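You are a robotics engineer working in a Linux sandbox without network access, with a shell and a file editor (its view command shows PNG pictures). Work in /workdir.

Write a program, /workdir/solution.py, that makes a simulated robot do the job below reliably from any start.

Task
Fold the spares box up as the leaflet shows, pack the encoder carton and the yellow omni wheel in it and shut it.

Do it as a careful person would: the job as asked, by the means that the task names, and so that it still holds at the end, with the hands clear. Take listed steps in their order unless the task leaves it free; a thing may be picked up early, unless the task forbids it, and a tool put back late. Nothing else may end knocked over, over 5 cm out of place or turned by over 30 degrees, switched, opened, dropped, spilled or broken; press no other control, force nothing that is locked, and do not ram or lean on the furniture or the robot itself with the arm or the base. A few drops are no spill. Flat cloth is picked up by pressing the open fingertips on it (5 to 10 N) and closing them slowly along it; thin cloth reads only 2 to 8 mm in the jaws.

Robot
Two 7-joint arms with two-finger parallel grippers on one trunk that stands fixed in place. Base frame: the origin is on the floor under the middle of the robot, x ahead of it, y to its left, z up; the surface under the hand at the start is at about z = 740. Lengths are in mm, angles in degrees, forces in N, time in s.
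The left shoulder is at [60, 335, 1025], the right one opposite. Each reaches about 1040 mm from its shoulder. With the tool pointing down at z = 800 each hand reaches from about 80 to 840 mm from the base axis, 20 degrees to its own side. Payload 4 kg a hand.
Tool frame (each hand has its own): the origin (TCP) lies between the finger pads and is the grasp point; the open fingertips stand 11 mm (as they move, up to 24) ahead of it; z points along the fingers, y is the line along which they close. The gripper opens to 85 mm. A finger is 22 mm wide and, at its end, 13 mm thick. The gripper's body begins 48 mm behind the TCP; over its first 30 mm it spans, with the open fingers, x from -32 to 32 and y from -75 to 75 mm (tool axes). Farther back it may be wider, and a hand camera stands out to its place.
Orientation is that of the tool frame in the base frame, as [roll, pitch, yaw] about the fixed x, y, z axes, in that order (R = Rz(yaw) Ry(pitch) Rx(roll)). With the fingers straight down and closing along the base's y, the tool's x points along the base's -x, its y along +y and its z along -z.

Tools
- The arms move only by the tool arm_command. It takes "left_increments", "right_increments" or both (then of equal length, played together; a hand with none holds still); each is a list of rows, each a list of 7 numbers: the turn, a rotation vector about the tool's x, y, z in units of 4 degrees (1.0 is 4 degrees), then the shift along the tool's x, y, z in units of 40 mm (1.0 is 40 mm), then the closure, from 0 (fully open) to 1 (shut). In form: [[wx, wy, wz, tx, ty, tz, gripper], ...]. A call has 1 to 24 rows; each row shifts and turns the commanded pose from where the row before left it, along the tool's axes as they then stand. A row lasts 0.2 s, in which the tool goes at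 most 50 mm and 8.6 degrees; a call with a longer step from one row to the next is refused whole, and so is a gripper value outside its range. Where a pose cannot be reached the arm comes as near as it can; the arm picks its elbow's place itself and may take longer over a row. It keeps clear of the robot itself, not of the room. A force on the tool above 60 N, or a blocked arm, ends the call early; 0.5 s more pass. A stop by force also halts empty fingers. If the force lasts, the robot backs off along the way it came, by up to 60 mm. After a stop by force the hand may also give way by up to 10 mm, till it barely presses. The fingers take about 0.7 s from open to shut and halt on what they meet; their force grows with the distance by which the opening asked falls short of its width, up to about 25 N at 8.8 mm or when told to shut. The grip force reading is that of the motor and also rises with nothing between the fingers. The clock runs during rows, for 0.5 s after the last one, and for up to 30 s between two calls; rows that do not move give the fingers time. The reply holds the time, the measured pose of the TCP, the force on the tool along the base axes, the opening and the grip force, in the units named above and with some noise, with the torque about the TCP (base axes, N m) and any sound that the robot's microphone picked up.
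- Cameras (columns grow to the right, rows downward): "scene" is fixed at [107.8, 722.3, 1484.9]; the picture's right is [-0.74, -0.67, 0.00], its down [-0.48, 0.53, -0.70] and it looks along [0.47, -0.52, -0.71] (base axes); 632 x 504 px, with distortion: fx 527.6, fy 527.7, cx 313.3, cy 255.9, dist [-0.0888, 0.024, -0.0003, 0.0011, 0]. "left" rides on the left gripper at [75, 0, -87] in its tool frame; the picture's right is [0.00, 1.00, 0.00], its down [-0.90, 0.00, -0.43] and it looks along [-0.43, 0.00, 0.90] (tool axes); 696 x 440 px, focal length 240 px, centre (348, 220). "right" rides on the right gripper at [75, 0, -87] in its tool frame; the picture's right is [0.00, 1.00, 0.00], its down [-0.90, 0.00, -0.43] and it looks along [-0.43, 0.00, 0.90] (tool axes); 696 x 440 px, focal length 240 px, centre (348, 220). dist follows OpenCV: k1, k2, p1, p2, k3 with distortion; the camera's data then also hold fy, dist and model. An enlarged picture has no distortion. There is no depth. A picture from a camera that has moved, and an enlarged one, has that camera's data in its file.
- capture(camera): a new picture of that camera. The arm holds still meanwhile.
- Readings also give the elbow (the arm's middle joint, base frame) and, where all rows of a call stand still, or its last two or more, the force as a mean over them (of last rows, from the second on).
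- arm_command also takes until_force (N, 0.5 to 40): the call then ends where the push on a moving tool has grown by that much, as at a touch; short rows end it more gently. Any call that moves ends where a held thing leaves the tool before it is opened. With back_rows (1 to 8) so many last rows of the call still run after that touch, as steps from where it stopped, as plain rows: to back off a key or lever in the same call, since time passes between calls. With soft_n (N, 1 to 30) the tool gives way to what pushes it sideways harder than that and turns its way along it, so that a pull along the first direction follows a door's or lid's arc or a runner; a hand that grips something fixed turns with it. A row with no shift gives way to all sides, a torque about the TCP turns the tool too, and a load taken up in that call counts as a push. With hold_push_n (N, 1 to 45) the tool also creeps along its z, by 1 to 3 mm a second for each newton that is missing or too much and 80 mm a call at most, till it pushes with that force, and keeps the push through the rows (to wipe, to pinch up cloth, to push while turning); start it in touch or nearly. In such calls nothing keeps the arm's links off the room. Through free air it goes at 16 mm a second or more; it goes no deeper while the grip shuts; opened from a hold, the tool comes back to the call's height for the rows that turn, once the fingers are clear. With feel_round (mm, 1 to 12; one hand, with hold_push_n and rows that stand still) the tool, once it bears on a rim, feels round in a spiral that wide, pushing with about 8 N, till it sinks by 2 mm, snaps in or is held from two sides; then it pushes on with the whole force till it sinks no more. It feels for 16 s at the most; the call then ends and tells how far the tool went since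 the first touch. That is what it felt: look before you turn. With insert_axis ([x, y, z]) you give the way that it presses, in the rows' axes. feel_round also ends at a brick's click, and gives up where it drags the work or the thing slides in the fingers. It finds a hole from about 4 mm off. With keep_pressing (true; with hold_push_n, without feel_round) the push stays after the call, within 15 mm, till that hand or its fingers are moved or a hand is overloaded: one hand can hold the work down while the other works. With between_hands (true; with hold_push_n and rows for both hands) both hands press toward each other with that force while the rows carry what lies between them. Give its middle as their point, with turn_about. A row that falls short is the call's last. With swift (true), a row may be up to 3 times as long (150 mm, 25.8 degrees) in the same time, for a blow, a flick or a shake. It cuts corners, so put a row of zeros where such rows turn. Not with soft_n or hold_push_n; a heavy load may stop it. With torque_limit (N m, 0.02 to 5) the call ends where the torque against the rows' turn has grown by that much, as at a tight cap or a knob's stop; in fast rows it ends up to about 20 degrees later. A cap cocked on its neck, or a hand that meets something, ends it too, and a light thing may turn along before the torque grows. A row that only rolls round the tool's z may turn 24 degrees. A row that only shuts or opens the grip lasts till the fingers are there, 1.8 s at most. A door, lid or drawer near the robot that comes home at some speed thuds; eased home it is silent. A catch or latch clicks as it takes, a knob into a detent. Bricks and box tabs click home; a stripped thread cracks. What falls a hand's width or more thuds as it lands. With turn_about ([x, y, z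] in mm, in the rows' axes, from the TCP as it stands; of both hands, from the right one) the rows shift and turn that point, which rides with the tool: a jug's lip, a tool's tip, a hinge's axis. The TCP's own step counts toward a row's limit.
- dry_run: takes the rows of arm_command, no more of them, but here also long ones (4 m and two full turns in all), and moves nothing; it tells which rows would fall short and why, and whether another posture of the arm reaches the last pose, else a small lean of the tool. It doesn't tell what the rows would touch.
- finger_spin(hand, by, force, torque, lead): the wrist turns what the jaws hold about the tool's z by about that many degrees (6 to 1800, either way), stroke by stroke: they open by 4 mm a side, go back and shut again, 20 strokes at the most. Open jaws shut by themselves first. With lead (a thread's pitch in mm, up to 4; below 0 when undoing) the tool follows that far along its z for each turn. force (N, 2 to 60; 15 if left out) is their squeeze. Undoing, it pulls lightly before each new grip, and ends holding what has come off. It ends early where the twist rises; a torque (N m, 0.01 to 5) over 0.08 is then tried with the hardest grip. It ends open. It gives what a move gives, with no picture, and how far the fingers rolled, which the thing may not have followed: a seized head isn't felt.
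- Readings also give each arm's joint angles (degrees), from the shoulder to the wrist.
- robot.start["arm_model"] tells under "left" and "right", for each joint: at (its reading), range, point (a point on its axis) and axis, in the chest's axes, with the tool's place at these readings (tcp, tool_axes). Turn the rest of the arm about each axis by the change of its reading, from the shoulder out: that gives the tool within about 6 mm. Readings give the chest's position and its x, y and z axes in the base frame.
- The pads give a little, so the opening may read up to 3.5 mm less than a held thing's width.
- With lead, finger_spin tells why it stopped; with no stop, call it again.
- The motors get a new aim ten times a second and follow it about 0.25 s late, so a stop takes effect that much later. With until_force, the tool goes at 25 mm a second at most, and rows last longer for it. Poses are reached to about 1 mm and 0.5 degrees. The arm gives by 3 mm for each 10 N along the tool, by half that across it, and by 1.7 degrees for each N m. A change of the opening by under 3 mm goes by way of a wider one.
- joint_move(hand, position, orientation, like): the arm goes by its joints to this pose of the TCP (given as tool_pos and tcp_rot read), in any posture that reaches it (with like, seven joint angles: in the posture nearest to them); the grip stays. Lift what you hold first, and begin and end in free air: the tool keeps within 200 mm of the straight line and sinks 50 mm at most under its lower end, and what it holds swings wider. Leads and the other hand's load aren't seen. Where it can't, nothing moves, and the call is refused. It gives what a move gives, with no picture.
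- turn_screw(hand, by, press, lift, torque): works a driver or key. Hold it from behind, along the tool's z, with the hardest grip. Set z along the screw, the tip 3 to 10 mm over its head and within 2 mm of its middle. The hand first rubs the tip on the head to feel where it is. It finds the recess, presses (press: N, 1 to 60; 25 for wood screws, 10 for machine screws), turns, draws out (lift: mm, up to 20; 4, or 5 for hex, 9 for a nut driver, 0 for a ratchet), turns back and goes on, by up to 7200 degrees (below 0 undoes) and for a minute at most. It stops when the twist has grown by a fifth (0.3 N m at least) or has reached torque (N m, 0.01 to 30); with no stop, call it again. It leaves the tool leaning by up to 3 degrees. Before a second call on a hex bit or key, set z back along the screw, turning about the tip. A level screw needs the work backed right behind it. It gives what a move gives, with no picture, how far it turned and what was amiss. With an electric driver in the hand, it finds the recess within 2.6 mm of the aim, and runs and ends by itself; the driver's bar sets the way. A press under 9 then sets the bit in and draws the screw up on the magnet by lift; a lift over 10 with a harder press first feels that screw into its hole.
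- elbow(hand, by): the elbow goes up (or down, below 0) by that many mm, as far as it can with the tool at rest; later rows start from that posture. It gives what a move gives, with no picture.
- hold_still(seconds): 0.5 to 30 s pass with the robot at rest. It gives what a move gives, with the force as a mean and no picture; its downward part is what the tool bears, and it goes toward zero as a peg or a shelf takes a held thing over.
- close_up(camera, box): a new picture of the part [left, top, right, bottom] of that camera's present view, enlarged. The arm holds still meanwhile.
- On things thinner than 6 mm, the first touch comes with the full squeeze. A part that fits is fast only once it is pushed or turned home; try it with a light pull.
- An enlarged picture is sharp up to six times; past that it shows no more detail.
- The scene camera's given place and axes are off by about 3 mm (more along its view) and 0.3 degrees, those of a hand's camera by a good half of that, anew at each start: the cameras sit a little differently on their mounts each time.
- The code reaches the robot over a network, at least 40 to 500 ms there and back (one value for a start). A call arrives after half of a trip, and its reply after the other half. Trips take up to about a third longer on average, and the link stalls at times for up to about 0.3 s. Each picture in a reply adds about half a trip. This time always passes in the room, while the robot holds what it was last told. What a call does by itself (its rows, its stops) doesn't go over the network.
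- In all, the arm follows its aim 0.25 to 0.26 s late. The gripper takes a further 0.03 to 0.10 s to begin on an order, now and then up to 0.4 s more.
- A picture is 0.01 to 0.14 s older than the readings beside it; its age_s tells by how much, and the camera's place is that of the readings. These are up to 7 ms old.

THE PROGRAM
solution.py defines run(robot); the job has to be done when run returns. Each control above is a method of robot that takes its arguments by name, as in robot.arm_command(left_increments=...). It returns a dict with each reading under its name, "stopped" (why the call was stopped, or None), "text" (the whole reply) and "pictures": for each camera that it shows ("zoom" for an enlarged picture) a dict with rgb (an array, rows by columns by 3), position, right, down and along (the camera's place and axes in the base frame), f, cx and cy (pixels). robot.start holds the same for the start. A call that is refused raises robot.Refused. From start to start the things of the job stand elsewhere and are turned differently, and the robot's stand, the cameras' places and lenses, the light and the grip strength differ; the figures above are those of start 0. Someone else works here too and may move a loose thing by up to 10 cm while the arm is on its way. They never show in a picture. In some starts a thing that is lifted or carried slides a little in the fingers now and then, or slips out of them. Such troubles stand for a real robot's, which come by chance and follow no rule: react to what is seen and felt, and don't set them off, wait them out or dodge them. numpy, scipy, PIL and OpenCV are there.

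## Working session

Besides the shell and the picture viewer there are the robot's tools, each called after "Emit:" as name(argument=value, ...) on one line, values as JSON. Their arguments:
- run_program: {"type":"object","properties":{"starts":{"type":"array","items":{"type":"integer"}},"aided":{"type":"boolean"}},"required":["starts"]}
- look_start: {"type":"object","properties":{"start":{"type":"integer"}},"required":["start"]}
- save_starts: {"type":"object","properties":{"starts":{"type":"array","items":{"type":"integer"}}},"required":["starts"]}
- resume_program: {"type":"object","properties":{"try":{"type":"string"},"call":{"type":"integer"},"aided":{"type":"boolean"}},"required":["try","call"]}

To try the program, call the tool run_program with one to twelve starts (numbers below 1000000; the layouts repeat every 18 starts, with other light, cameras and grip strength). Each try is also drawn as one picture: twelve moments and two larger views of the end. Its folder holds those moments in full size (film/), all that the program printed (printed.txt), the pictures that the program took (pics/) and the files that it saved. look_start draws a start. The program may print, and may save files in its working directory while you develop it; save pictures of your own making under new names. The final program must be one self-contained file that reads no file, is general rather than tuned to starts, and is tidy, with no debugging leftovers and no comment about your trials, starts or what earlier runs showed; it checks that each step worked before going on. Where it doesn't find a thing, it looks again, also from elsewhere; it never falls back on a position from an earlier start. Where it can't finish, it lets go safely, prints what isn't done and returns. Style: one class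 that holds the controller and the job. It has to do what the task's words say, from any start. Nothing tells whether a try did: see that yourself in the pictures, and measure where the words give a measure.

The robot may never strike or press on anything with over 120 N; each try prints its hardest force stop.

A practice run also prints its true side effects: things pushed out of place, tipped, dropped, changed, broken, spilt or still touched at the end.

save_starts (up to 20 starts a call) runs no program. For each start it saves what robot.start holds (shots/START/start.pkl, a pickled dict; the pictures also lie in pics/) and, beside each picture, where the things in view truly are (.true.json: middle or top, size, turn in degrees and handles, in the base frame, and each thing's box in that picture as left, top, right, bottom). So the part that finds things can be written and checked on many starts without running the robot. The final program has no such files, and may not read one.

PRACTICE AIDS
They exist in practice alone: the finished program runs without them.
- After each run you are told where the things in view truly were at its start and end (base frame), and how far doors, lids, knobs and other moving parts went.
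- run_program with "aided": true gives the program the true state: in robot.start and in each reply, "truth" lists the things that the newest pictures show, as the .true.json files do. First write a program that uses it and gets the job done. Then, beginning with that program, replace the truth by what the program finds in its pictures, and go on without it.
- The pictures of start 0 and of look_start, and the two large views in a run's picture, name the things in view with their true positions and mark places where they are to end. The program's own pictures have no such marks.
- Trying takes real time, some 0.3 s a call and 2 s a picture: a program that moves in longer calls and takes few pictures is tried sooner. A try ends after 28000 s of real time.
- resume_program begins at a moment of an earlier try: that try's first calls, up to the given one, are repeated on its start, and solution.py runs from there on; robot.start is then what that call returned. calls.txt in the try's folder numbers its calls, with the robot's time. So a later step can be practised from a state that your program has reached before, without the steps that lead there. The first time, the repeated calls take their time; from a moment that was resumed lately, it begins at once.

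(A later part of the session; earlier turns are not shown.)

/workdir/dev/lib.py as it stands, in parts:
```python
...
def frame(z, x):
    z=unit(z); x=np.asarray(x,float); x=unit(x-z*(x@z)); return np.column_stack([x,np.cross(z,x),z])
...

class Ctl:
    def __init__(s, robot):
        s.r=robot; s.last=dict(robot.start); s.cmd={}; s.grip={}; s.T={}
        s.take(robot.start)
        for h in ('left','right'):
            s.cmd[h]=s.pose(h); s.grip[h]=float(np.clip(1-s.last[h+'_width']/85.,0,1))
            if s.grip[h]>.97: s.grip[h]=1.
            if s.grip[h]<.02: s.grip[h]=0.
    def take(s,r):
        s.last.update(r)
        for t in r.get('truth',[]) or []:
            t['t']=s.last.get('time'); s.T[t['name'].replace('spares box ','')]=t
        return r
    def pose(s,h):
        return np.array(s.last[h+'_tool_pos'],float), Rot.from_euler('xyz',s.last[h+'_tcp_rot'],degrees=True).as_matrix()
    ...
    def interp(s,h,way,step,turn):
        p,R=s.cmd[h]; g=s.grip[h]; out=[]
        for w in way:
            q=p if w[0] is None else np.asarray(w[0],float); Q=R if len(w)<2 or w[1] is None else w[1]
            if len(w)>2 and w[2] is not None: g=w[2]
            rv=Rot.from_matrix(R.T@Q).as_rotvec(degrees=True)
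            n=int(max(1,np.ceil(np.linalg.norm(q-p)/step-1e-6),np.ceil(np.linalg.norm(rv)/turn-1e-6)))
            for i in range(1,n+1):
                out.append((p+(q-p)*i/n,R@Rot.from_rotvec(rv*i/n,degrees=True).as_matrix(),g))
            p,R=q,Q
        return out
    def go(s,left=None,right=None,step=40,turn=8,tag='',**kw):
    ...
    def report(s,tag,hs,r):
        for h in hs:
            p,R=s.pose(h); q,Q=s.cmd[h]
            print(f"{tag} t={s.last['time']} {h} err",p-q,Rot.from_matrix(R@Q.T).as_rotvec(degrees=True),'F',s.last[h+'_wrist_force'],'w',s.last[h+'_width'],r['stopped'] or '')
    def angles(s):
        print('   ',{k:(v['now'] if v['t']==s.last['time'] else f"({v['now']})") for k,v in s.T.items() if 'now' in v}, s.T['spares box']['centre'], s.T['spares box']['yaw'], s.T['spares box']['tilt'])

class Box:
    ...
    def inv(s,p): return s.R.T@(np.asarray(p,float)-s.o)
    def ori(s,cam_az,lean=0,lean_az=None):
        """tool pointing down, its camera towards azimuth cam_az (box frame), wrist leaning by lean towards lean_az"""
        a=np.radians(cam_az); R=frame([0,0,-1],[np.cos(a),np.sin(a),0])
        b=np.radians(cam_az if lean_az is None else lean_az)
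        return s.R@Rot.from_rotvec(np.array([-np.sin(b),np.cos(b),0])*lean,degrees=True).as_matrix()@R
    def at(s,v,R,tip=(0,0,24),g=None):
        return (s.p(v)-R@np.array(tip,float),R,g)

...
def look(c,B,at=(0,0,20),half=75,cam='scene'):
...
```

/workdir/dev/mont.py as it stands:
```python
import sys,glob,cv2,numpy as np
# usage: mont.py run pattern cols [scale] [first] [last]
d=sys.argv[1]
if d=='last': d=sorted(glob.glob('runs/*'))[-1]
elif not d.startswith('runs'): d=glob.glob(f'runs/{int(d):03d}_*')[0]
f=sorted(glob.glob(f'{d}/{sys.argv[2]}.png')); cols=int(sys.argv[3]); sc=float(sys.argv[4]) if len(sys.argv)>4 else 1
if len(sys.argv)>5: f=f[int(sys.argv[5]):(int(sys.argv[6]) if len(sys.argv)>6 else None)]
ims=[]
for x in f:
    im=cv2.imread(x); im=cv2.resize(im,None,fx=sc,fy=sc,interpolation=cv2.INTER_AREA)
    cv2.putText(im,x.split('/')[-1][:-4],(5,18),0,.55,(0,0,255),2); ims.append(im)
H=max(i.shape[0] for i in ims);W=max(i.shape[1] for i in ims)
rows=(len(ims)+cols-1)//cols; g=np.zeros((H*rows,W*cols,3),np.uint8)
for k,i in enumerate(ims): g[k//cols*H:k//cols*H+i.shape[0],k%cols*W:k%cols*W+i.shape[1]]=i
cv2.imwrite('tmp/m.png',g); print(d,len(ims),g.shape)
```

Emit:
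run_program(starts=[4], aided=true)

```text
start 4: the program ran to its end; ended at 25 s after 23 calls; force stops 0; side effects: none; picture: runs/004_start4/film.png
truly, at the start (base frame, mm): spares box middle [522.0, 66.0, 741.0], turned -26.0 degrees; encoder carton middle [387.0, 325.0, 749.0], turned 167.0 degrees; spares box inside top [522.0, 67.0, 743.0], turned -26.0 degrees; yellow omni wheel middle [442.0, -159.0, 748.0], turned 131.0 degrees; spares box left lid wing middle [507.0, 249.0, 741.0], turned to 0.0 degrees (shut 90.0, open 0.0); spares box left back ear middle [463.0, 184.0, 741.0], turned to 0.0 degrees (shut 90.0, open 0.0); spares box lid middle [590.0, 205.0, 741.0], turned to -0.0 degrees (shut 90.0, open 0.0); spares box back wall middle [557.0, 138.0, 741.0], turned to -0.0 degrees (shut 90.0, open 0.0); spares box lid flap middle [621.0, 269.0, 741.0], turned to 0.0 degrees (shut 90.0, open 0.0); spares box inner wall middle [463.0, -54.0, 741.0], turned to 0.0 degrees (shut 90.0, open 0.0); spares box left side middle [427.0, 112.0, 741.0], turned to -0.0 degrees (shut 90.0, open 0.0); spares box wall top middle [475.0, -30.0, 741.0], turned to -0.0 degrees (shut 90.0, open 0.0); spares box front wall middle [486.0, -6.0, 741.0], turned to -0.0 degrees (shut 90.0, open 0.0); spares box left front ear middle [391.0, 38.0, 741.0], turned to -0.0 degrees (shut 90.0, open 0.0); spares box right front ear middle [580.0, -54.0, 741.0], turned to -0.0 degrees (shut 90.0, open 0.0); spares box right lid wing middle [675.0, 166.0, 741.0], turned to 0.0 degrees (shut 90.0, open 0.0)
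truly, at the end (base frame, mm): spares box middle [531.0, 62.0, 742.0], turned -25.0 degrees; encoder carton middle [387.0, 325.0, 749.0], turned 167.0 degrees; spares box inside top [532.0, 64.0, 743.0], turned -25.0 degrees; yellow omni wheel middle [442.0, -159.0, 748.0], turned 131.0 degrees; spares box left back ear middle [470.0, 179.0, 742.0], turned to 0.0 degrees (shut 90.0, open 0.0); spares box left side middle [436.0, 107.0, 741.0], turned to -0.0 degrees (shut 90.0, open 0.0); spares box left lid wing middle [513.0, 245.0, 741.0], turned to 0.0 degrees (shut 90.0, open 0.0); spares box back wall middle [565.0, 135.0, 742.0], turned to -0.0 degrees (shut 90.0, open 0.0); spares box left front ear middle [401.0, 32.0, 742.0], turned to 0.0 degrees (shut 90.0, open 0.0); spares box lid middle [597.0, 203.0, 741.0], turned to -0.0 degrees (shut 90.0, open 0.0); spares box front wall middle [497.0, -10.0, 741.0], turned to 0.0 degrees (shut 90.0, open 0.0); spares box lid flap middle [627.0, 267.0, 741.0], turned to 0.0 degrees (shut 90.0, open 0.0); spares box wall top middle [486.0, -35.0, 741.0], turned to 0.0 degrees (shut 90.0, open 0.0); spares box inner wall middle [474.0, -59.0, 741.0], turned to 0.0 degrees (shut 90.0, open 0.0); spares box right back ear middle [660.0, 90.0, 742.0], turned to 0.0 degrees (shut 90.0, open 0.0); spares box right lid wing middle [683.0, 165.0, 741.0], turned to 0.0 degrees (shut 90.0, open 0.0)
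truly, parts that move: spares box left lid wing turns from 90 (shut) to 0 (open) degrees: 0 at the start, 0 to 0 on the way, 0 at the end; spares box left back ear turns from 90 (shut) to 0 (open) degrees: 0 at the start, 0 to 0 on the way, 0 at the end; spares box lid turns from 90 (shut) to 0 (open) degrees: -0 at the start, -0 to -0 on the way, -0 at the end; spares box back wall turns from 90 (shut) to 0 (open) degrees: -0 at the start, -0 to -0 on the way, -0 at the end; spares box lid flap turns from 90 (shut) to 0 (open) degrees: 0 at the start, 0 to 0 on the way, 0 at the end; spares box inner wall turns from 90 (shut) to 0 (open) degrees: 0 at the start, 0 to 0 on the way, 0 at the end; spares box left side turns from 90 (shut) to 0 (open) degrees: -0 at the start, -0 to -0 on the way, -0 at the end; spares box wall top turns from 90 (shut) to 0 (open) degrees: -0 at the start, -0 to -0 on the way, 0 at the end
.0] -26.0 0
edge t=17.5 right err [ 0.1 -1.   0.2] [0.1 0.  0.1] F [0.2, 0.1, 0.3] w 0.1 
edge -129.43804942330112
th5 t=18.6 right err [ 0.   0.1 -0.3] [0.  0.1 0.1] F [0.3, 0.1, -1.5] w 0.1 
[0.2 0.1 0.3]
    {'left lid wing': 0.0, 'left back ear': 0.0, 'lid': -0.0, 'back wall': -0.0, 'lid flap': 0.0, 'inner wall': 0.0, 'left side': -0.0, 'wall top': 0.0, 'front wall': 0.0, 'left front ear': 0.0, 'right front ear': '(-0.0)', 'right lid wing': 0.0, 'right back ear': 0.0} [531.0, 62.0, 742.0] -25.0 0
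th10 t=19.9 right err [-0.7 -0.1 -0.4] [ 0.1 -0.   0.1] F [0.2, -0.2, -0.2] w 0.1 
[-0.1  0.1  0.3]
    {'left lid wing': 0.0, 'left back ear': 0.0, 'lid': -0.0, 'back wall': -0.0, 'lid flap': 0.0, 'inner wall': 0.0, 'left side': -0.0, 'wall top': 0.0, 'front wall': 0.0, 'left front ear': 0.0, 'right front ear': '(-0.0)', 'right lid wing': 0.0, 'right back ear': 0.0} [531.0, 62.0, 742.0] -25.0 0
th20 t=21.2 right err [-0.3  0.1  0. ] [ 0.1 -0.   0.1] F [0.9, -0.5, -0.3] w 0.1 
[-0.2 -0.1 -0.4]
    {'left lid wing': 0.0, 'left back ear': 0.0, 'lid': -0.0, 'back wall': -0.0, 'lid flap': 0.0, 'inner wall': 0.0, 'left side': -0.0, 'wall top': 0.0, 'front wall': 0.0, 'left front ear': 0.0, 'right front ear': '(-0.0)', 'right lid wing': 0.0, 'right back ear': 0.0} [531.0, 62.0, 742.0] -25.0 0
th30 t=22.5 right err [-0.5  0.2 -0.3] [ 0.1 -0.   0.1] F [-1.4, 1.0, -0.6] w 0.1 
[ 0.1  0.1 -0.1]
    {'left lid wing': 0.0, 'left back ear': 0.0, 'lid': -0.0, 'back wall': -0.0, 'lid flap': 0.0, 'inner wall': 0.0, 'left side': -0.0, 'wall top': 0.0, 'front wall': 0.0, 'left front ear': 0.0, 'right front ear': '(-0.0)', 'right lid wing': 0.0, 'right back ear': 0.0} [531.0, 62.0, 742.0] -25.0 0
th45 t=23.8 right err [-0.6 -0.9  0. ] [ 0.1 -0.   0.1] F [0.3, -0.2, 0.2] w 0.1 
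[ 0.  -0.3  0.2]
    {'left lid wing': 0.0, 'left back ear': 0.0, 'lid': -0.0, 'back wall': -0.0, 'lid flap': 0.0, 'inner wall': 0.0, 'left side': -0.0, 'wall top': 0.0, 'front wall': 0.0, 'left front ear': 0.0, 'right front ear': '(-0.0)', 'right lid wing': 0.0, 'right back ear': 0.0} [531.0, 62.0, 742.0] -25.0 0
th60 t=25.1 right err [-0.7 -0.5  0. ] [ 0.1 -0.   0.1] F [-0.7, 0.1, -0.2] w 0.1 
[ 0.7 -0.1 -0.3]
    {'left lid wing': 0.0, 'left back ear': 0.0, 'lid': -0.0, 'back wall': -0.0, 'lid flap': 0.0, 'inner wall': 0.0, 'left side': -0.0, 'wall top': 0.0, 'front wall': 0.0, 'left front ear': 0.0, 'right front ear': '(-0.0)', 'right lid wing': 0.0, 'right back ear': 0.0} [531.0, 62.0, 742.0] -25.0 0
```

```bash
cd /workdir; d=$(ls -d runs/* | tail -1); cut -c1-400 $d/printed.txt | grep -v '^\(left\|right\|chest\)'; python3 dev/mont.py last 'pics/*zoom' 4 .6
```

```text
up t=2.9 left err [-44.3  83.8  59.5] [13.   4.2 74.6] F [0.0, 0.3, -0.1] w 0.2 
up t=2.9 right err [-0.7  0.4  0.4] [ 0.1 -0.   0.1] F [0.4, 0.4, 0.3] w 0.1 
down t=4.2 left err [-64.5  98.1  62.5] [13.1  4.  74.7] F [-0.3, -0.2, 0.7] w 0.2 
down t=4.2 right err [-0.1  0.3  0.6] [ 0.  -0.   0.1] F [-0.5, -0.3, -0.3] w 0.1 
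touch t=6.2 right err [-0.7  1.   3.9] [ 0.  -0.   0.1] F [-0.4, -0.8, 1.1] w 0.1 stopped in row 6 (right hand): the force on the tool changed by as much as was asked; the commanded pose now lies on the row's line, as far along as the tool got
time: 6.2
stopped in row 6 (right hand): the force on the tool changed by as much as was asked; the commanded pose now lies on the row's line, as far along as the tool got
tip [-151.1    0.6   23.9]
[-0.16, -0.28, 0.35] [-151.     0.8   23.9]
lift t=8.4 right err [ 1.  -0.3 -0.5] [ 0.1 -0.  -0. ] F [0.5, 0.2, 0.5] w 0.1 
[0.1, -0.03, -0.16] [-150.     0.8   23.9]
lift t=9.6 right err [-0.2 -0.9  0.2] [ 0.1 -0.  -0. ] F [0.3, 0.0, 0.7] w 0.1 
[0.25, -0.03, 0.05] [-150.9   -0.3   25.1]
lift t=10.8 right err [-0.2 -1.  -0.4] [ 0.1 -0.  -0. ] F [-0.3, -0.1, -0.3] w 0.1 
[-0.43, -0.1, 0.34] [-150.8   -0.3   25. ]
touch t=13.0 left err [-67.   98.8  62.8] [13.1  4.  74.7] F [-0.6, 0.2, -0.1] w 0.2 
press t=14.6 left err [ -1.4  -5.3 -29. ] [0. 0. 0.] F [-0.7, 0.3, 0.4] w 0.2 
time: 14.6
    {'left lid wing': 0.0, 'left back ear': 0.0, 'lid': -0.0, 'back wall': -0.0, 'lid flap': 0.0, 'inner wall': 0.0, 'left side': -0.0, 'wall top': -0.0, 'front wall': -0.0, 'left front ear': -0.0, 'right front ear': '(-0.0)', 'right lid wing': 0.0, 'right back ear': 0.0} [522.0, 66.0, 741.0] -26.0 0
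edge t=17.5 right err [ 0.1 -1.   0.2] [0.1 0.  0.1] F [0.2, 0.1, 0.3] w 0.1 
edge -129.43804942330112
th5 t=18.6 right err [ 0.   0.1 -0.3] [0.  0.1 0.1] F [0.3, 0.1, -1.5] w 0.1 
[0.2 0.1 0.3]
    {'left lid wing': 0.0, 'left back ear': 0.0, 'lid': -0.0, 'back wall': -0.0, 'lid flap': 0.0, 'inner wall': 0.0, 'left side': -0.0, 'wall top': 0.0, 'front wall': 0.0, 'left front ear': 0.0, 'right front ear': '(-0.0)', 'right lid wing': 0.0, 'right back ear': 0.0} [531.0, 62.0, 742.0] -25.0 0
th10 t=19.9 right err [-0.7 -0.1 -0.4] [ 0.1 -0.   0.1] F [0.2, -0.2, -0.2] w 0.1 
[-0.1  0.1  0.3]
    {'left lid wing': 0.0, 'left back ear': 0.0, 'lid': -0.0, 'back wall': -0.0, 'lid flap': 0.0, 'inner wall': 0.0, 'left side': -0.0, 'wall top': 0.0, 'front wall': 0.0, 'left front ear': 0.0, 'right front ear': '(-0.0)', 'right lid wing': 0.0, 'right back ear': 0.0} [531.0, 62.0, 742.0] -25.0 0
th20 t=21.2 right err [-0.3  0.1  0. ] [ 0.1 -0.   0.1] F [0.9, -0.5, -0.3] w 0.1 
[-0.2 -0.1 -0.4]
    {'left lid wing': 0.0, 'left back ear': 0.0, 'lid': -0.0, 'back wall': -0.0, 'lid flap': 0.0, 'inner wall': 0.0, 'left side': -0.0, 'wall top': 0.0, 'front wall': 0.0, 'left front ear': 0.0, 'right front ear': '(-0.0)', 'right lid wing': 0.0, 'right back ear': 0.0} [531.0, 62.0, 742.0] -25.0 0
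th30 t=22.5 right err [-0.5  0.2 -0.3] [ 0.1 -0.   0.1] F [-1.4, 1.0, -0.6] w 0.1 
[ 0.1  0.1 -0.1]
    {'left lid wing': 0.0, 'left back ear': 0.0, 'lid': -0.0, 'back wall': -0.0, 'lid flap': 0.0, 'inner wall': 0.0, 'left side': -0.0, 'wall top': 0.0, 'front wall': 0.0, 'left front ear': 0.0, 'right front ear': '(-0.0)', 'right lid wing': 0.0, 'right back ear': 0.0} [531.0, 62.0, 742.0] -25.0 0
th45 t=23.8 right err [-0.6 -0.9  0. ] [ 0.1 -0.   0.1] F [0.3, -0.2, 0.2] w 0.1 
[ 0.  -0.3  0.2]
    {'left lid wing': 0.0, 'left back ear': 0.0, 'lid': -0.0, 'back wall': -0.0, 'lid flap': 0.0, 'inner wall': 0.0, 'left side': -0.0, 'wall top': 0.0, 'front wall': 0.0, 'left front ear': 0.0, 'right front ear': '(-0.0)', 'right lid wing': 0.0, 'right back ear': 0.0} [531.0, 62.0, 742.0] -25.0 0
th60 t=25.1 right err [-0.7 -0.5  0. ] [ 0.1 -0.   0.1] F [-0.7, 0.1, -0.2] w 0.1 
[ 0.7 -0.1 -0.3]
    {'left lid wing': 0.0, 'left back ear': 0.0, 'lid': -0.0, 'back wall': -0.0, 'lid flap': 0.0, 'inner wall': 0.0, 'left side': -0.0, 'wall top': 0.0, 'front wall': 0.0, 'left front ear': 0.0, 'right front ear': '(-0.0)', 'right lid wing': 0.0, 'right back ear': 0.0} [531.0, 62.0, 742.0] -25.0 0
runs/004_start4 7 (604, 1516, 3)
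```

View /workdir/tmp/m.png

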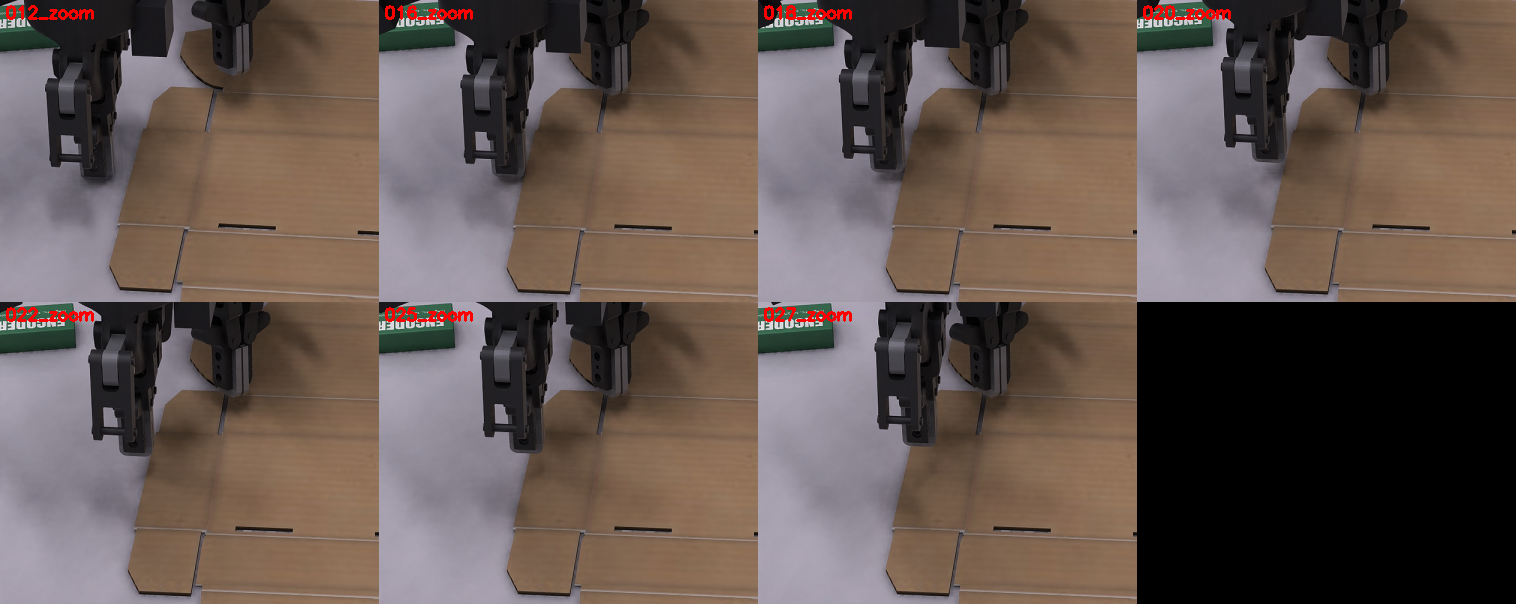

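```bash
cd /workdir; python3 - <<'EOF'
s=open('dev/lib.py').read()
s=s.replace("""class Ctl:""","""LOG=open('log.txt','w')
def log(*a): print(*a,file=LOG,flush=True)
AZ0={'left':-37.,'right':37.}
def split(R,h):
    z=R[:,2]; ax=np.cross([0,0,-1],z); n=np.linalg.norm(ax)
    sw=ax/n*np.degrees(np.arctan2(n,-z[2])) if n>1e-9 else np.zeros(3)
    x=Rot.from_rotvec(-sw,degrees=True).apply(R[:,0])
    az=np.degrees(np.arctan2(x[1],x[0]))
    return np.array([sw[0],sw[1],(az-AZ0[h]+180)%360-180+AZ0[h]])
def join(v):
    a=np.radians(v[2])
    return Rot.from_rotvec([v[0],v[1],0],degrees=True).as_matrix()@frame([0,0,-1],[np.cos(a),np.sin(a),0])
class Ctl:""")
s=s.replace("""            rv=Rot.from_matrix(R.T@Q).as_rotvec(degrees=True)
            n=int""","""            a,b=split(R,h),split(Q,h); rv=np.array([np.linalg.norm((b-a)[:2]),abs(b-a)[2]*1.05])
            n=int""")
s=s.replace("R@Rot.from_rotvec(rv*i/n,degrees=True).as_matrix()","join(a+(b-a)*i/n)")
s=s.replace("""print(f"{tag} t=""","""log(f"{tag} t=""").replace("r['stopped'] or '')","(r['stopped'] or '')[:70], *[l for l in r['text'].split('\\n') if 'sound' in l or 'hear' in l or 'short' in l or 'microph' in l])")
s=s.replace("""        print('   ',{k:(v['now'] if v['t']==s.last['time'] else f"({v['now']})") for k,v in s.T.items() if 'now' in v}, s.T['spares box']['centre'], s.T['spares box']['yaw'], s.T['spares box']['tilt'])""",
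"""        ab=lambda k:''.join(w[0] for w in k.split()).upper()
        log('    >>',' '.join(f"{ab(k)}={v['now']:.0f}"+('' if v['t']==s.last['time'] else '?') for k,v in sorted(s.T.items()) if 'now' in v and abs(v['now'])>0), s.T['spares box']['centre'], s.T['spares box']['yaw'], s.T['spares box']['tilt'])""")
open('dev/lib.py','w').write(s)
EOF
sed -i 's/print(/log(/; /log(r\[.text.\])/d' dev/e2.py; sed -i 's/print(/log(/g' dev/e2.py
cat > dev/show.sh <<'EOF'
d=$(ls -d runs/* | tail -1); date; cut -c1-260 $d/log.txt | tail -n ${1:-80}; tail -5 $d/printed.txt | cut -c1-300
EOF
cat dev/lib.py dev/e2.py > solution.py
```

```text
(no output)
```

Emit:
run_program(starts=[4], aided=true)

```text
start 4: the program ran to its end; ended at 29 s after 24 calls; force stops 0; side effects: pk box is still touched; picture: runs/005_start4/film.png
truly, at the start (base frame, mm): spares box middle [522.0, 66.0, 741.0], turned -26.0 degrees; encoder carton middle [387.0, 325.0, 749.0], turned 167.0 degrees; spares box inside top [522.0, 67.0, 743.0], turned -26.0 degrees; yellow omni wheel middle [442.0, -159.0, 748.0], turned 131.0 degrees; spares box left lid wing middle [507.0, 249.0, 741.0], turned to 0.0 degrees (shut 90.0, open 0.0); spares box left back ear middle [463.0, 184.0, 741.0], turned to 0.0 degrees (shut 90.0, open 0.0); spares box lid middle [590.0, 205.0, 741.0], turned to -0.0 degrees (shut 90.0, open 0.0); spares box back wall middle [557.0, 138.0, 741.0], turned to -0.0 degrees (shut 90.0, open 0.0); spares box lid flap middle [621.0, 269.0, 741.0], turned to 0.0 degrees (shut 90.0, open 0.0); spares box inner wall middle [463.0, -54.0, 741.0], turned to 0.0 degrees (shut 90.0, open 0.0); spares box left side middle [427.0, 112.0, 741.0], turned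 to -0.0 degrees (shut 90.0, open 0.0); spares box wall top middle [475.0, -30.0, 741.0], turned to -0.0 degrees (shut 90.0, open 0.0); spares box front wall middle [486.0, -6.0, 741.0], turned to -0.0 degrees (shut 90.0, open 0.0); spares box left front ear middle [391.0, 38.0, 741.0], turned to -0.0 degrees (shut 90.0, open 0.0); spares box right front ear middle [580.0, -54.0, 741.0], turned to -0.0 degrees (shut 90.0, open 0.0); spares box right lid wing middle [675.0, 166.0, 741.0], turned to 0.0 degrees (shut 90.0, open 0.0)
truly, at the end (base frame, mm): spares box middle [522.0, 65.0, 741.0], turned -26.0 degrees; encoder carton middle [387.0, 325.0, 749.0], turned 167.0 degrees; spares box inside top [523.0, 67.0, 743.0], turned -26.0 degrees; yellow omni wheel middle [442.0, -159.0, 748.0], turned 131.0 degrees; spares box left side middle [428.0, 111.0, 742.0], turned to 1.5 degrees (shut 90.0, open 0.0); spares box back wall middle [557.0, 137.0, 741.0], turned to 0.1 degrees (shut 90.0, open 0.0); spares box right side middle [617.0, 19.0, 742.0], turned to 0.1 degrees (shut 90.0, open 0.0); spares box right back ear middle [651.0, 91.0, 742.0], turned to 0.1 degrees (shut 90.0, open 0.0); spares box left back ear middle [463.0, 183.0, 742.0], turned to 0.1 degrees (shut 90.0, open 0.0); spares box left front ear middle [392.0, 37.0, 742.0], turned to -0.0 degrees (shut 90.0, open 0.0); spares box lid middle [590.0, 205.0, 742.0], turned to -0.0 degrees (shut 90.0, open 0.0); spares box front wall middle [487.0, -7.0, 742.0], turned to -0.0 degrees (shut 90.0, open 0.0); spares box right lid wing middle [676.0, 166.0, 742.0], turned to -0.0 degrees (shut 90.0, open 0.0); spares box right front ear middle [580.0, -55.0, 742.0], turned to -0.0 degrees (shut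 90.0, open 0.0); spares box wall top middle [475.0, -31.0, 742.0], turned to -0.0 degrees (shut 90.0, open 0.0); spares box left lid wing middle [507.0, 248.0, 742.0], turned to -0.0 degrees (shut 90.0, open 0.0)
truly, parts that move: spares box left lid wing turns from 90 (shut) to 0 (open) degrees: 0 at the start, 0 to 0 on the way, -0 at the end; spares box left back ear turns from 90 (shut) to 0 (open) degrees: 0 at the start, 0 to 0.1 on the way, 0.1 at the end; spares box lid turns from 90 (shut) to 0 (open) degrees: -0 at the start, -0 to -0 on the way, -0 at the end; spares box back wall turns from 90 (shut) to 0 (open) degrees: -0 at the start, -0 to 0.1 on the way, 0.1 at the end; spares box lid flap turns from 90 (shut) to 0 (open) degrees: 0 at the start, 0 to 0 on the way, 0 at the end; spares box inner wall turns from 90 (shut) to 0 (open) degrees: 0 at the start, 0 to 0 on the way, 0 at the end; spares box left side turns from 90 (shut) to 0 (open) degrees: -0 at the start, -0 to 1.5 on the way, 1.5 at the end; spares box wall top turns from 90 (shut) to 0 (open) degrees: -0 at the start, -0 to -0 on the way, -0 at the end
```

```bash
cd /workdir; sh dev/show.sh; python3 dev/mont.py last 'pics/*zoom' 4 .6
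```

```text
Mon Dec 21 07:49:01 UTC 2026
up t=5.4 left err [-0.5 -0.1 -0.3] [ 0.2 -0.1  0.1] F [0.0, 0.2, 0.0] w 0.2 
up t=5.4 right err [-0.8  0.2  0.2] [ 0.   0.1 -0.1] F [0.3, 0.4, 0.3] w 0.1 
up t=7.2 left err [-0.2  0.7 -0.6] [ 0.   0.  -0.1] F [0.6, 0.6, 0.2] w 0.2 
up t=7.2 right err [-0.8  0.1  0.1] [ 0.   0.1 -0.1] F [-0.5, -0.3, -0.2] w 0.1 
down t=8.3 left err [ 1.   1.4 -0.8] [-0.1  0.  -0.2] F [0.9, -0.4, 0.5] w 0.2 
down t=8.3 right err [ 0.8 -1.2  0.6] [ 0.   0.1 -0.1] F [-0.1, 0.5, -0.2] w 0.1 
touch t=10.2 right err [-0.1 -0.3  3.9] [ 0.   0.1 -0.1] F [-0.6, -0.5, 0.0] w 0.1 stopped in row 6 (right hand): the force on the tool changed by as muc
tip [-150.    -0.3   23.9]
[-0.21, 0.0, 0.32] [-149.9   -0.1   23.9]
lift t=12.5 right err [ 0.   0.1 -0.5] [ 0. -0.  0.] F [-0.1, -0.5, 0.8] w 0.1 
[0.12, 0.03, 0.33] [-150.    -0.2   23.9]
lift t=13.7 right err [ 0.4  0.3 -0.1] [ 0. -0.  0.] F [-0.3, 0.3, -0.3] w 0.1 
[-0.12, -0.03, -0.1] [-149.7    0.2   24.8]
lift t=14.9 right err [ 0.4  0.2 -0.6] [ 0. -0.  0.] F [-0.8, 0.7, 0.4] w 0.1 
[0.0, 0.19, 0.02] [-149.7    0.1   24.8]
touch t=16.9 left err [0.9 1.5 6.4] [-0.1 -0.1 -0.2] F [-0.7, 0.3, 1.1] w 0.2 stopped in row 7 (left hand): the force on the tool changed by as much
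press t=18.5 left err [-0.2 -0.4 -0.4] [ 0.2 -0.6  0.3] F [-1.4, 6.1, 21.8] w 0.2 
    >> BW=0 LBE=0 RBE=0 RS=0 [522.0, 66.0, 741.0] -26.0 0
edge t=20.9 right err [-8.1  3.7 -0.6] [ 0.  -0.  -0.1] F [-0.3, 1.0, 0.2] w 0.1 stopped in row 8 (right hand): the force on the tool changed by as muc
edge -138.86850499286294
th5 t=22.1 right err [0.2 0.3 0.4] [ 0.  -0.  -0.1] F [0.2, 0.1, 0.0] w 0.1 
[-0.3 -0.1  0.1]
    >> BW=0 LBE=0 LS=2 RBE=0 RS=0 [522.0, 65.0, 741.0] -26.0 0
th10 t=23.4 right err [-0.1  0.5  0.4] [ 0.  -0.  -0.1] F [0.4, 0.1, -0.3] w 0.1 
[-0.1  0.1 -0.1]
    >> BW=0 LBE=0 LS=2 RBE=0 RS=0 [522.0, 65.0, 741.0] -26.0 0
th20 t=24.7 right err [-0.3 -0.4  0.3] [ 0.  -0.  -0.1] F [-0.4, -0.1, -0.4] w 0.1 
[-0.1  0.1  0.1]
    >> BW=0 LBE=0 LS=2 RBE=0 RS=0 [522.0, 65.0, 741.0] -26.0 0
th30 t=26.0 right err [-0.3  0.5  0. ] [ 0.  -0.  -0.1] F [-0.6, -0.3, 0.3] w 0.1 
[ 0.2 -0.   0.3]
    >> BW=0 LBE=0 LS=2 RBE=0 RS=0 [522.0, 65.0, 741.0] -26.0 0
th45 t=27.3 right err [-0.5 -0.2  0.7] [ 0.  -0.  -0.1] F [-0.8, 0.7, -0.6] w 0.1 
[-0.1 -0.1  0. ]
    >> BW=0 LBE=0 LS=2 RBE=0 RS=0 [522.0, 65.0, 741.0] -26.0 0
th60 t=28.6 right err [0.  0.  0.2] [ 0.  -0.  -0.1] F [0.5, 0.7, 0.0] w 0.1 
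[-0.   0.3  0.3]
    >> BW=0 LBE=0 LS=2 RBE=0 RS=0 [522.0, 65.0, 741.0] -26.0 0
runs/005_start4 7 (604, 1516, 3)
```

View /workdir/tmp/m.png

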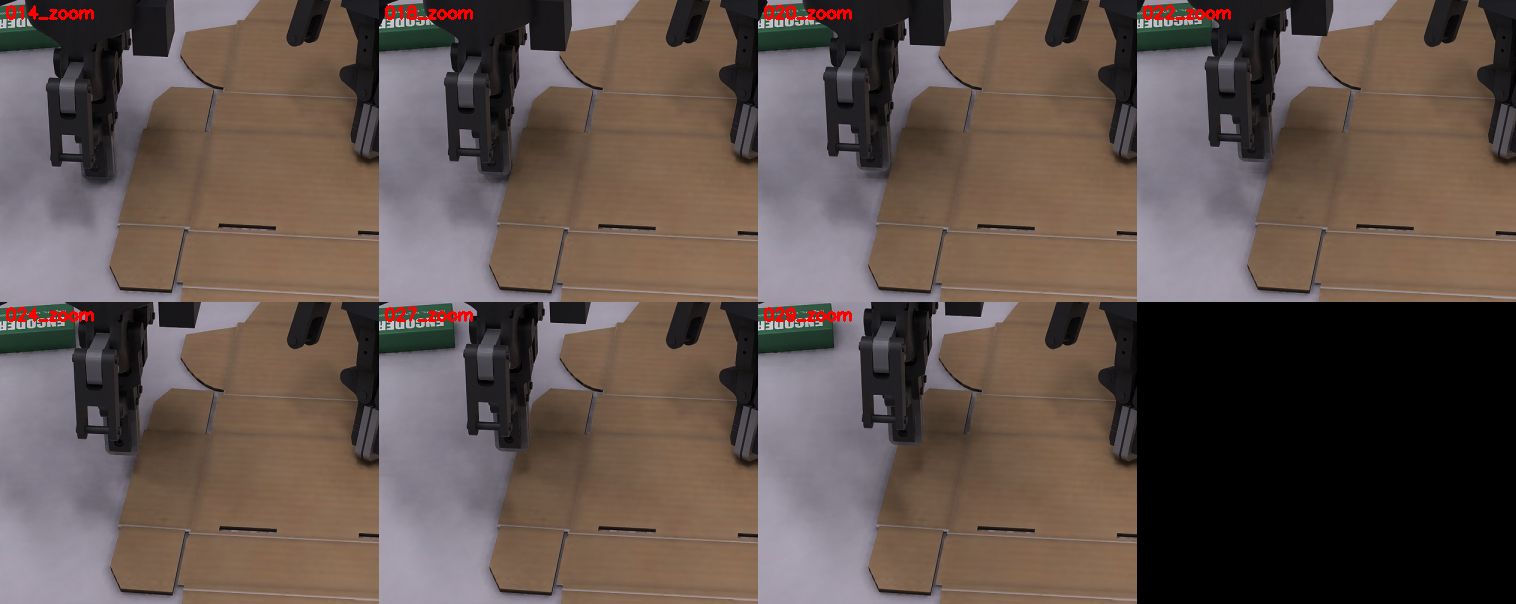

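```bash
cd /workdir; cat > dev/e3.py <<'EOF'
def run(robot):
    c=Ctl(robot); B=Box(522,66,-26)
    RW=B.ori(180); z0=0.8; x0=-139.3
    c.cmd['right']=c.pose('right')
    def P(x,z): return B.at((x,0,z),RW)
    def F(): return B.R.T@c.last['right_mean force']
    c.go(right=[P(x0+2,z0)]*3,tag='pre'); log(F(),B.inv(c.pose('right')[0]))
    for th in (4,8,14,20,30,45,60):
        t=np.radians(th)
        c.go(right=[P(x0+2+47*(1-np.cos(t)),z0+47*np.sin(t))]*3,step=3,tag=f'th{th}'); log(F(),B.inv(c.pose('right')[0]))
        if th in(8,30,60): look(c,B,(-90,0,20),100)
    for th in (75,90,105,120):
        t=np.radians(th); r=36
        x=-81.5-r*np.cos(t)-11-1.5; z=1.5+r*np.sin(t)
        if th<90: x=-81.5-47*np.cos(t)-12.5; z=36
        c.go(right=[P(x,z)]*3,step=5,tag=f'th{th}'); log(F(),B.inv(c.pose('right')[0]))
        look(c,B,(-90,0,20),100)
        c.go(right=[P(-135,z)]*3,step=15,tag=f'rel')
        look(c,B,(-90,0,20),100)
    c.take(robot.hold_still(seconds=10)); look(c,B,(-90,0,20),100)
EOF
cat dev/lib.py dev/e3.py > solution.py; cat runs/005_start4/calls.txt | head -14
```

```text
1 5.4 s arm_command
2 7.2 s arm_command
3 8.3 s arm_command
4 10.2 s arm_command
5 11.3 s hold_still
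6 12.5 s arm_command
7 13.7 s arm_command
8 14.9 s arm_command
9 16.9 s arm_command
10 18.5 s arm_command
11 18.6 s close_up
12 20.9 s arm_command
13 22.1 s arm_command
14 22.1 s close_up
```

Emit:
resume_program(try="005_start4", call=12, aided=true)

```text
start 4: the program ran to its end; ended at 62 s after 30 calls; force stops 0; side effects: pk box is still touched; picture: runs/006_start4/film.png
truly, at the start (base frame, mm): spares box middle [522.0, 66.0, 741.0], turned -26.0 degrees; encoder carton middle [387.0, 325.0, 749.0], turned 167.0 degrees; spares box inside top [522.0, 67.0, 743.0], turned -26.0 degrees; yellow omni wheel middle [442.0, -159.0, 748.0], turned 131.0 degrees; spares box left lid wing middle [507.0, 249.0, 741.0], turned to 0.0 degrees (shut 90.0, open 0.0); spares box left back ear middle [463.0, 184.0, 741.0], turned to 0.0 degrees (shut 90.0, open 0.0); spares box lid middle [590.0, 205.0, 741.0], turned to -0.0 degrees (shut 90.0, open 0.0); spares box back wall middle [557.0, 138.0, 741.0], turned to -0.0 degrees (shut 90.0, open 0.0); spares box lid flap middle [621.0, 269.0, 741.0], turned to 0.0 degrees (shut 90.0, open 0.0); spares box inner wall middle [463.0, -54.0, 741.0], turned to 0.0 degrees (shut 90.0, open 0.0); spares box left side middle [427.0, 112.0, 741.0], turned to -0.0 degrees (shut 90.0, open 0.0); spares box wall top middle [475.0, -30.0, 741.0], turned to -0.0 degrees (shut 90.0, open 0.0); spares box front wall middle [486.0, -6.0, 741.0], turned to -0.0 degrees (shut 90.0, open 0.0); spares box left front ear middle [391.0, 38.0, 741.0], turned to -0.0 degrees (shut 90.0, open 0.0); spares box right front ear middle [580.0, -54.0, 741.0], turned to -0.0 degrees (shut 90.0, open 0.0); spares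 box right lid wing middle [675.0, 166.0, 741.0], turned to 0.0 degrees (shut 90.0, open 0.0)
truly, at the end (base frame, mm): spares box middle [523.0, 64.0, 741.0], turned -26.0 degrees; encoder carton middle [387.0, 325.0, 749.0], turned 167.0 degrees; spares box inside top [523.0, 65.0, 743.0], turned -26.0 degrees; yellow omni wheel middle [442.0, -159.0, 748.0], turned 131.0 degrees; spares box back wall middle [558.0, 136.0, 741.0], turned to 0.1 degrees (shut 90.0, open 0.0); spares box left side middle [428.0, 110.0, 742.0], turned to 0.6 degrees (shut 90.0, open 0.0); spares box right side middle [617.0, 18.0, 742.0], turned to 0.1 degrees (shut 90.0, open 0.0); spares box right back ear middle [652.0, 89.0, 742.0], turned to 0.2 degrees (shut 90.0, open 0.0); spares box left back ear middle [463.0, 181.0, 742.0], turned to 0.1 degrees (shut 90.0, open 0.0); spares box left front ear middle [392.0, 35.0, 742.0], turned to -0.0 degrees (shut 90.0, open 0.0); spares box lid middle [591.0, 203.0, 742.0], turned to -0.0 degrees (shut 90.0, open 0.0); spares box front wall middle [488.0, -9.0, 742.0], turned to -0.0 degrees (shut 90.0, open 0.0); spares box right lid wing middle [676.0, 164.0, 742.0], turned to -0.0 degrees (shut 90.0, open 0.0); spares box right front ear middle [581.0, -56.0, 742.0], turned to -0.0 degrees (shut 90.0, open 0.0); spares box wall top middle [476.0, -33.0, 742.0], turned to -0.0 degrees (shut 90.0, open 0.0); spares box left lid wing middle [507.0, 247.0, 742.0], turned to -0.0 degrees (shut 90.0, open 0.0)
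truly, parts that move: spares box left lid wing turns from 90 (shut) to 0 (open) degrees: 0 at the start, 0 to 0 on the way, -0 at the end; spares box left back ear turns from 90 (shut) to 0 (open) degrees: 0 at the start, 0 to 0.1 on the way, 0.1 at the end; spares box lid turns from 90 (shut) to 0 (open) degrees: -0 at the start, -0 to -0 on the way, -0 at the end; spares box back wall turns from 90 (shut) to 0 (open) degrees: -0 at the start, -0 to 0.1 on the way, 0.1 at the end; spares box lid flap turns from 90 (shut) to 0 (open) degrees: 0 at the start, 0 to 0 on the way, 0 at the end; spares box inner wall turns from 90 (shut) to 0 (open) degrees: 0 at the start, 0 to 0 on the way, -0 at the end; spares box left side turns from 90 (shut) to 0 (open) degrees: -0 at the start, -0 to 5 on the way, 0.6 at the end; spares box wall top turns from 90 (shut) to 0 (open) degrees: -0 at the start, -0 to -0 on the way, -0 at the end
```

```bash
cd /workdir; sh dev/show.sh; python3 dev/mont.py last 'pics/*zoom' 4 .5
```

```text
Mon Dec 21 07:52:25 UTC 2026
pre t=21.7 right err [-1.1  1.1  0.2] [ 0.1  0.2 -0.1] F [-2.3, 1.8, 1.3] w 0.1 
[-2.3 -0.2  1.4] [-138.8    0.5   25. ]
th4 t=23.1 right err [-1.   0.7 -1.6] [-0.   0.2 -0.1] F [-1.8, 0.1, -1.1] w 0.1 
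[-2.6  0.1 -0.8] [-138.4    0.2   26.5]
th8 t=24.5 right err [-1.  -0.1 -1.8] [ 0.   0.3 -0.1] F [-2.9, 1.1, -1.5] w 0.1 
[-2.7 -0.2 -1.1] [-137.7   -0.5   29.5]
    >> BW=0 LBE=0 LS=5 RBE=0 RS=0 [523.0, 64.0, 741.0] -26.0 0
th14 t=26.3 right err [ 0.1  0.4 -0.3] [ 0.  -0.  -0.1] F [-0.3, 1.0, -0.1] w 0.1 
[-0.3  0.2  0.2] [-136.     0.4   35.9]
th20 t=27.7 right err [ 0.1  0.2 -0.4] [ 0.  -0.  -0.1] F [0.3, -0.3, -0.3] w 0.1 
[ 0.  -0.1 -0.4] [-134.5    0.2   40.5]
th30 t=29.3 right err [ 0.8  0.4 -0.8] [ 0.  -0.  -0.1] F [0.5, 0.1, 0.5] w 0.1 
[0.3 0.1 0.2] [-130.4    0.7   47.5]
    >> BW=0 LBE=0 LS=1 RBE=0 RS=0 [523.0, 64.0, 741.0] -26.0 0
th45 t=31.4 right err [ 0.3  0.2 -0.5] [ 0.  -0.  -0.1] F [-0.1, 0.2, 0.4] w 0.1 
[0.4 0.1 0.1] [-123.3    0.4   57.5]
th60 t=33.4 right err [ 0.2  0.4 -0.6] [ 0.  -0.  -0.1] F [-0.4, 0.7, -0.3] w 0.1 
[-0.1  0.2  0.2] [-113.8    0.5   64.9]
    >> BW=0 LBE=0 LS=1 RBE=0 RS=0 [523.0, 64.0, 741.0] -26.0 0
th75 t=34.9 right err [0.7 0.6 0.2] [ 0.   0.1 -0.1] F [0.8, -0.2, 0.2] w 0.1 
[-0.  0.  0.] [-105.8    0.8   60.2]
    >> BW=0 LBE=0 LS=1 RBE=0 RS=0 [523.0, 64.0, 741.0] -26.0 0
rel t=36.4 right err [ 0.4  0.8 -0.5] [ 0.  -0.  -0.1] F [0.2, 0.5, -0.3] w 0.1 
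    >> BW=0 LBE=0 LS=1 RBE=0 RS=0 [523.0, 64.0, 741.0] -26.0 0
th90 t=39.3 right err [ 0.9 -0.  -0.1] [ 0.  -0.  -0.1] F [-0.9, 0.6, -1.4] w 0.1 
[ 0.7  0.  -0.3] [-93.2   0.4  61.4]
    >> BW=0 LBE=0 LS=1 RBE=0 RS=0 [523.0, 64.0, 741.0] -26.0 0
rel t=41.0 right err [ 0.8 -0.1  0. ] [ 0.  -0.  -0.1] F [-0.2, 0.0, -0.4] w 0.1 
    >> BW=0 LBE=0 LS=1 RBE=0 RS=0 [523.0, 64.0, 741.0] -26.0 0
th105 t=44.3 right err [0.5 0.7 0.4] [ 0.  -0.  -0.1] F [-0.4, 0.5, -0.1] w 0.1 
[ 0.1 -0.1 -0.4] [-84.5   0.8  60.7]
    >> BW=0 LBE=0 LS=1 RBE=0 RS=0 [523.0, 64.0, 741.0] -26.0 0
rel t=46.2 right err [ 1.2  0.7 -0.1] [ 0.  -0.  -0.1] F [0.4, 0.7, 0.2] w 0.1 
    >> BW=0 LBE=0 LS=1 RBE=0 RS=0 [523.0, 64.0, 741.0] -26.0 0
th120 t=49.7 right err [0.4 0.1 0.2] [ 0.   0.1 -0.1] F [0.0, 0.2, -0.2] w 0.1 
[ 0.1 -0.2  0.5] [-75.7   0.3  56.9]
    >> BW=0 LBE=0 LS=1 RBE=0 RS=0 [523.0, 64.0, 741.0] -26.0 0
rel t=51.6 right err [ 0.9  0.7 -0.1] [ 0.  -0.  -0.1] F [0.4, 0.7, 0.1] w 0.1 
    >> BW=0 LBE=0 LS=1 RBE=0 RS=0 [523.0, 64.0, 741.0] -26.0 0
    >> BW=0 LBE=0 LS=1 RBE=0 RS=0 [523.0, 64.0, 741.0] -26.0 0
runs/006_start4 12 (756, 1264, 3)
```

View /workdir/tmp/m.png

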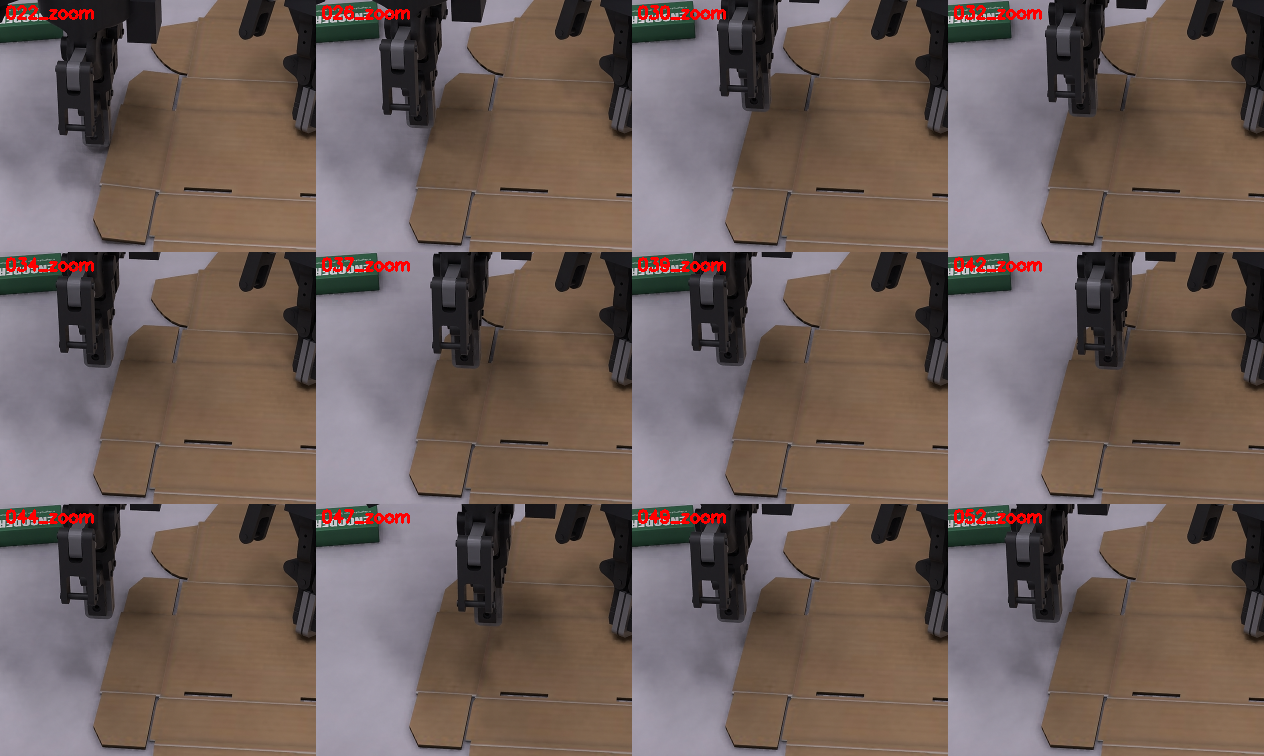

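```bash
cd /workdir; cat > dev/e3.py <<'EOF'
def run(robot):
    c=Ctl(robot); B=Box(522,66,-26)
    RW=B.ori(180); z0=0.8; x0=-139.3
    c.cmd['right']=c.pose('right')
    def P(x,z): return B.at((x,0,z),RW)
    def F(): return B.R.T@c.last['right_mean force']
    arc=lambda th,d:P(x0+d+47*(1-np.cos(np.radians(th))),z0+47*np.sin(np.radians(th)))
    c.go(right=[arc(0,5),arc(4,5.5),arc(8,6),arc(14,6),arc(20,6),arc(20,6),arc(20,6)],tag='pre'); log(F(),B.inv(c.pose('right')[0]))
    look(c,B,(-90,0,20),100)
    if c.T['left side']['now']<10: return
    c.go(right=[arc(28,6),arc(36,6),arc(45,6),arc(45,6),arc(45,6)],tag='pre'); log(F(),B.inv(c.pose('right')[0]))
    look(c,B,(-90,0,20),100)
    for th in (75,90,110,125):
        t=np.radians(th); r=36
        x=-81.5-r*np.cos(t)-11-1.5; z=1.5+r*np.sin(t)
        if th<90: x=-81.5-47*np.cos(t)-12.5; z=36
        c.go(right=[P(x,z)]*3,step=8,tag=f'th{th}'); log(F(),B.inv(c.pose('right')[0]))
        look(c,B,(-90,0,20),100)
        c.go(right=[P(-135,z)],step=25,tag=f'rel')
        look(c,B,(-90,0,20),100)
    c.take(robot.hold_still(seconds=10)); look(c,B,(-90,0,20),100)
EOF
cat dev/lib.py dev/e3.py > solution.py
```

```text
(no output)
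```

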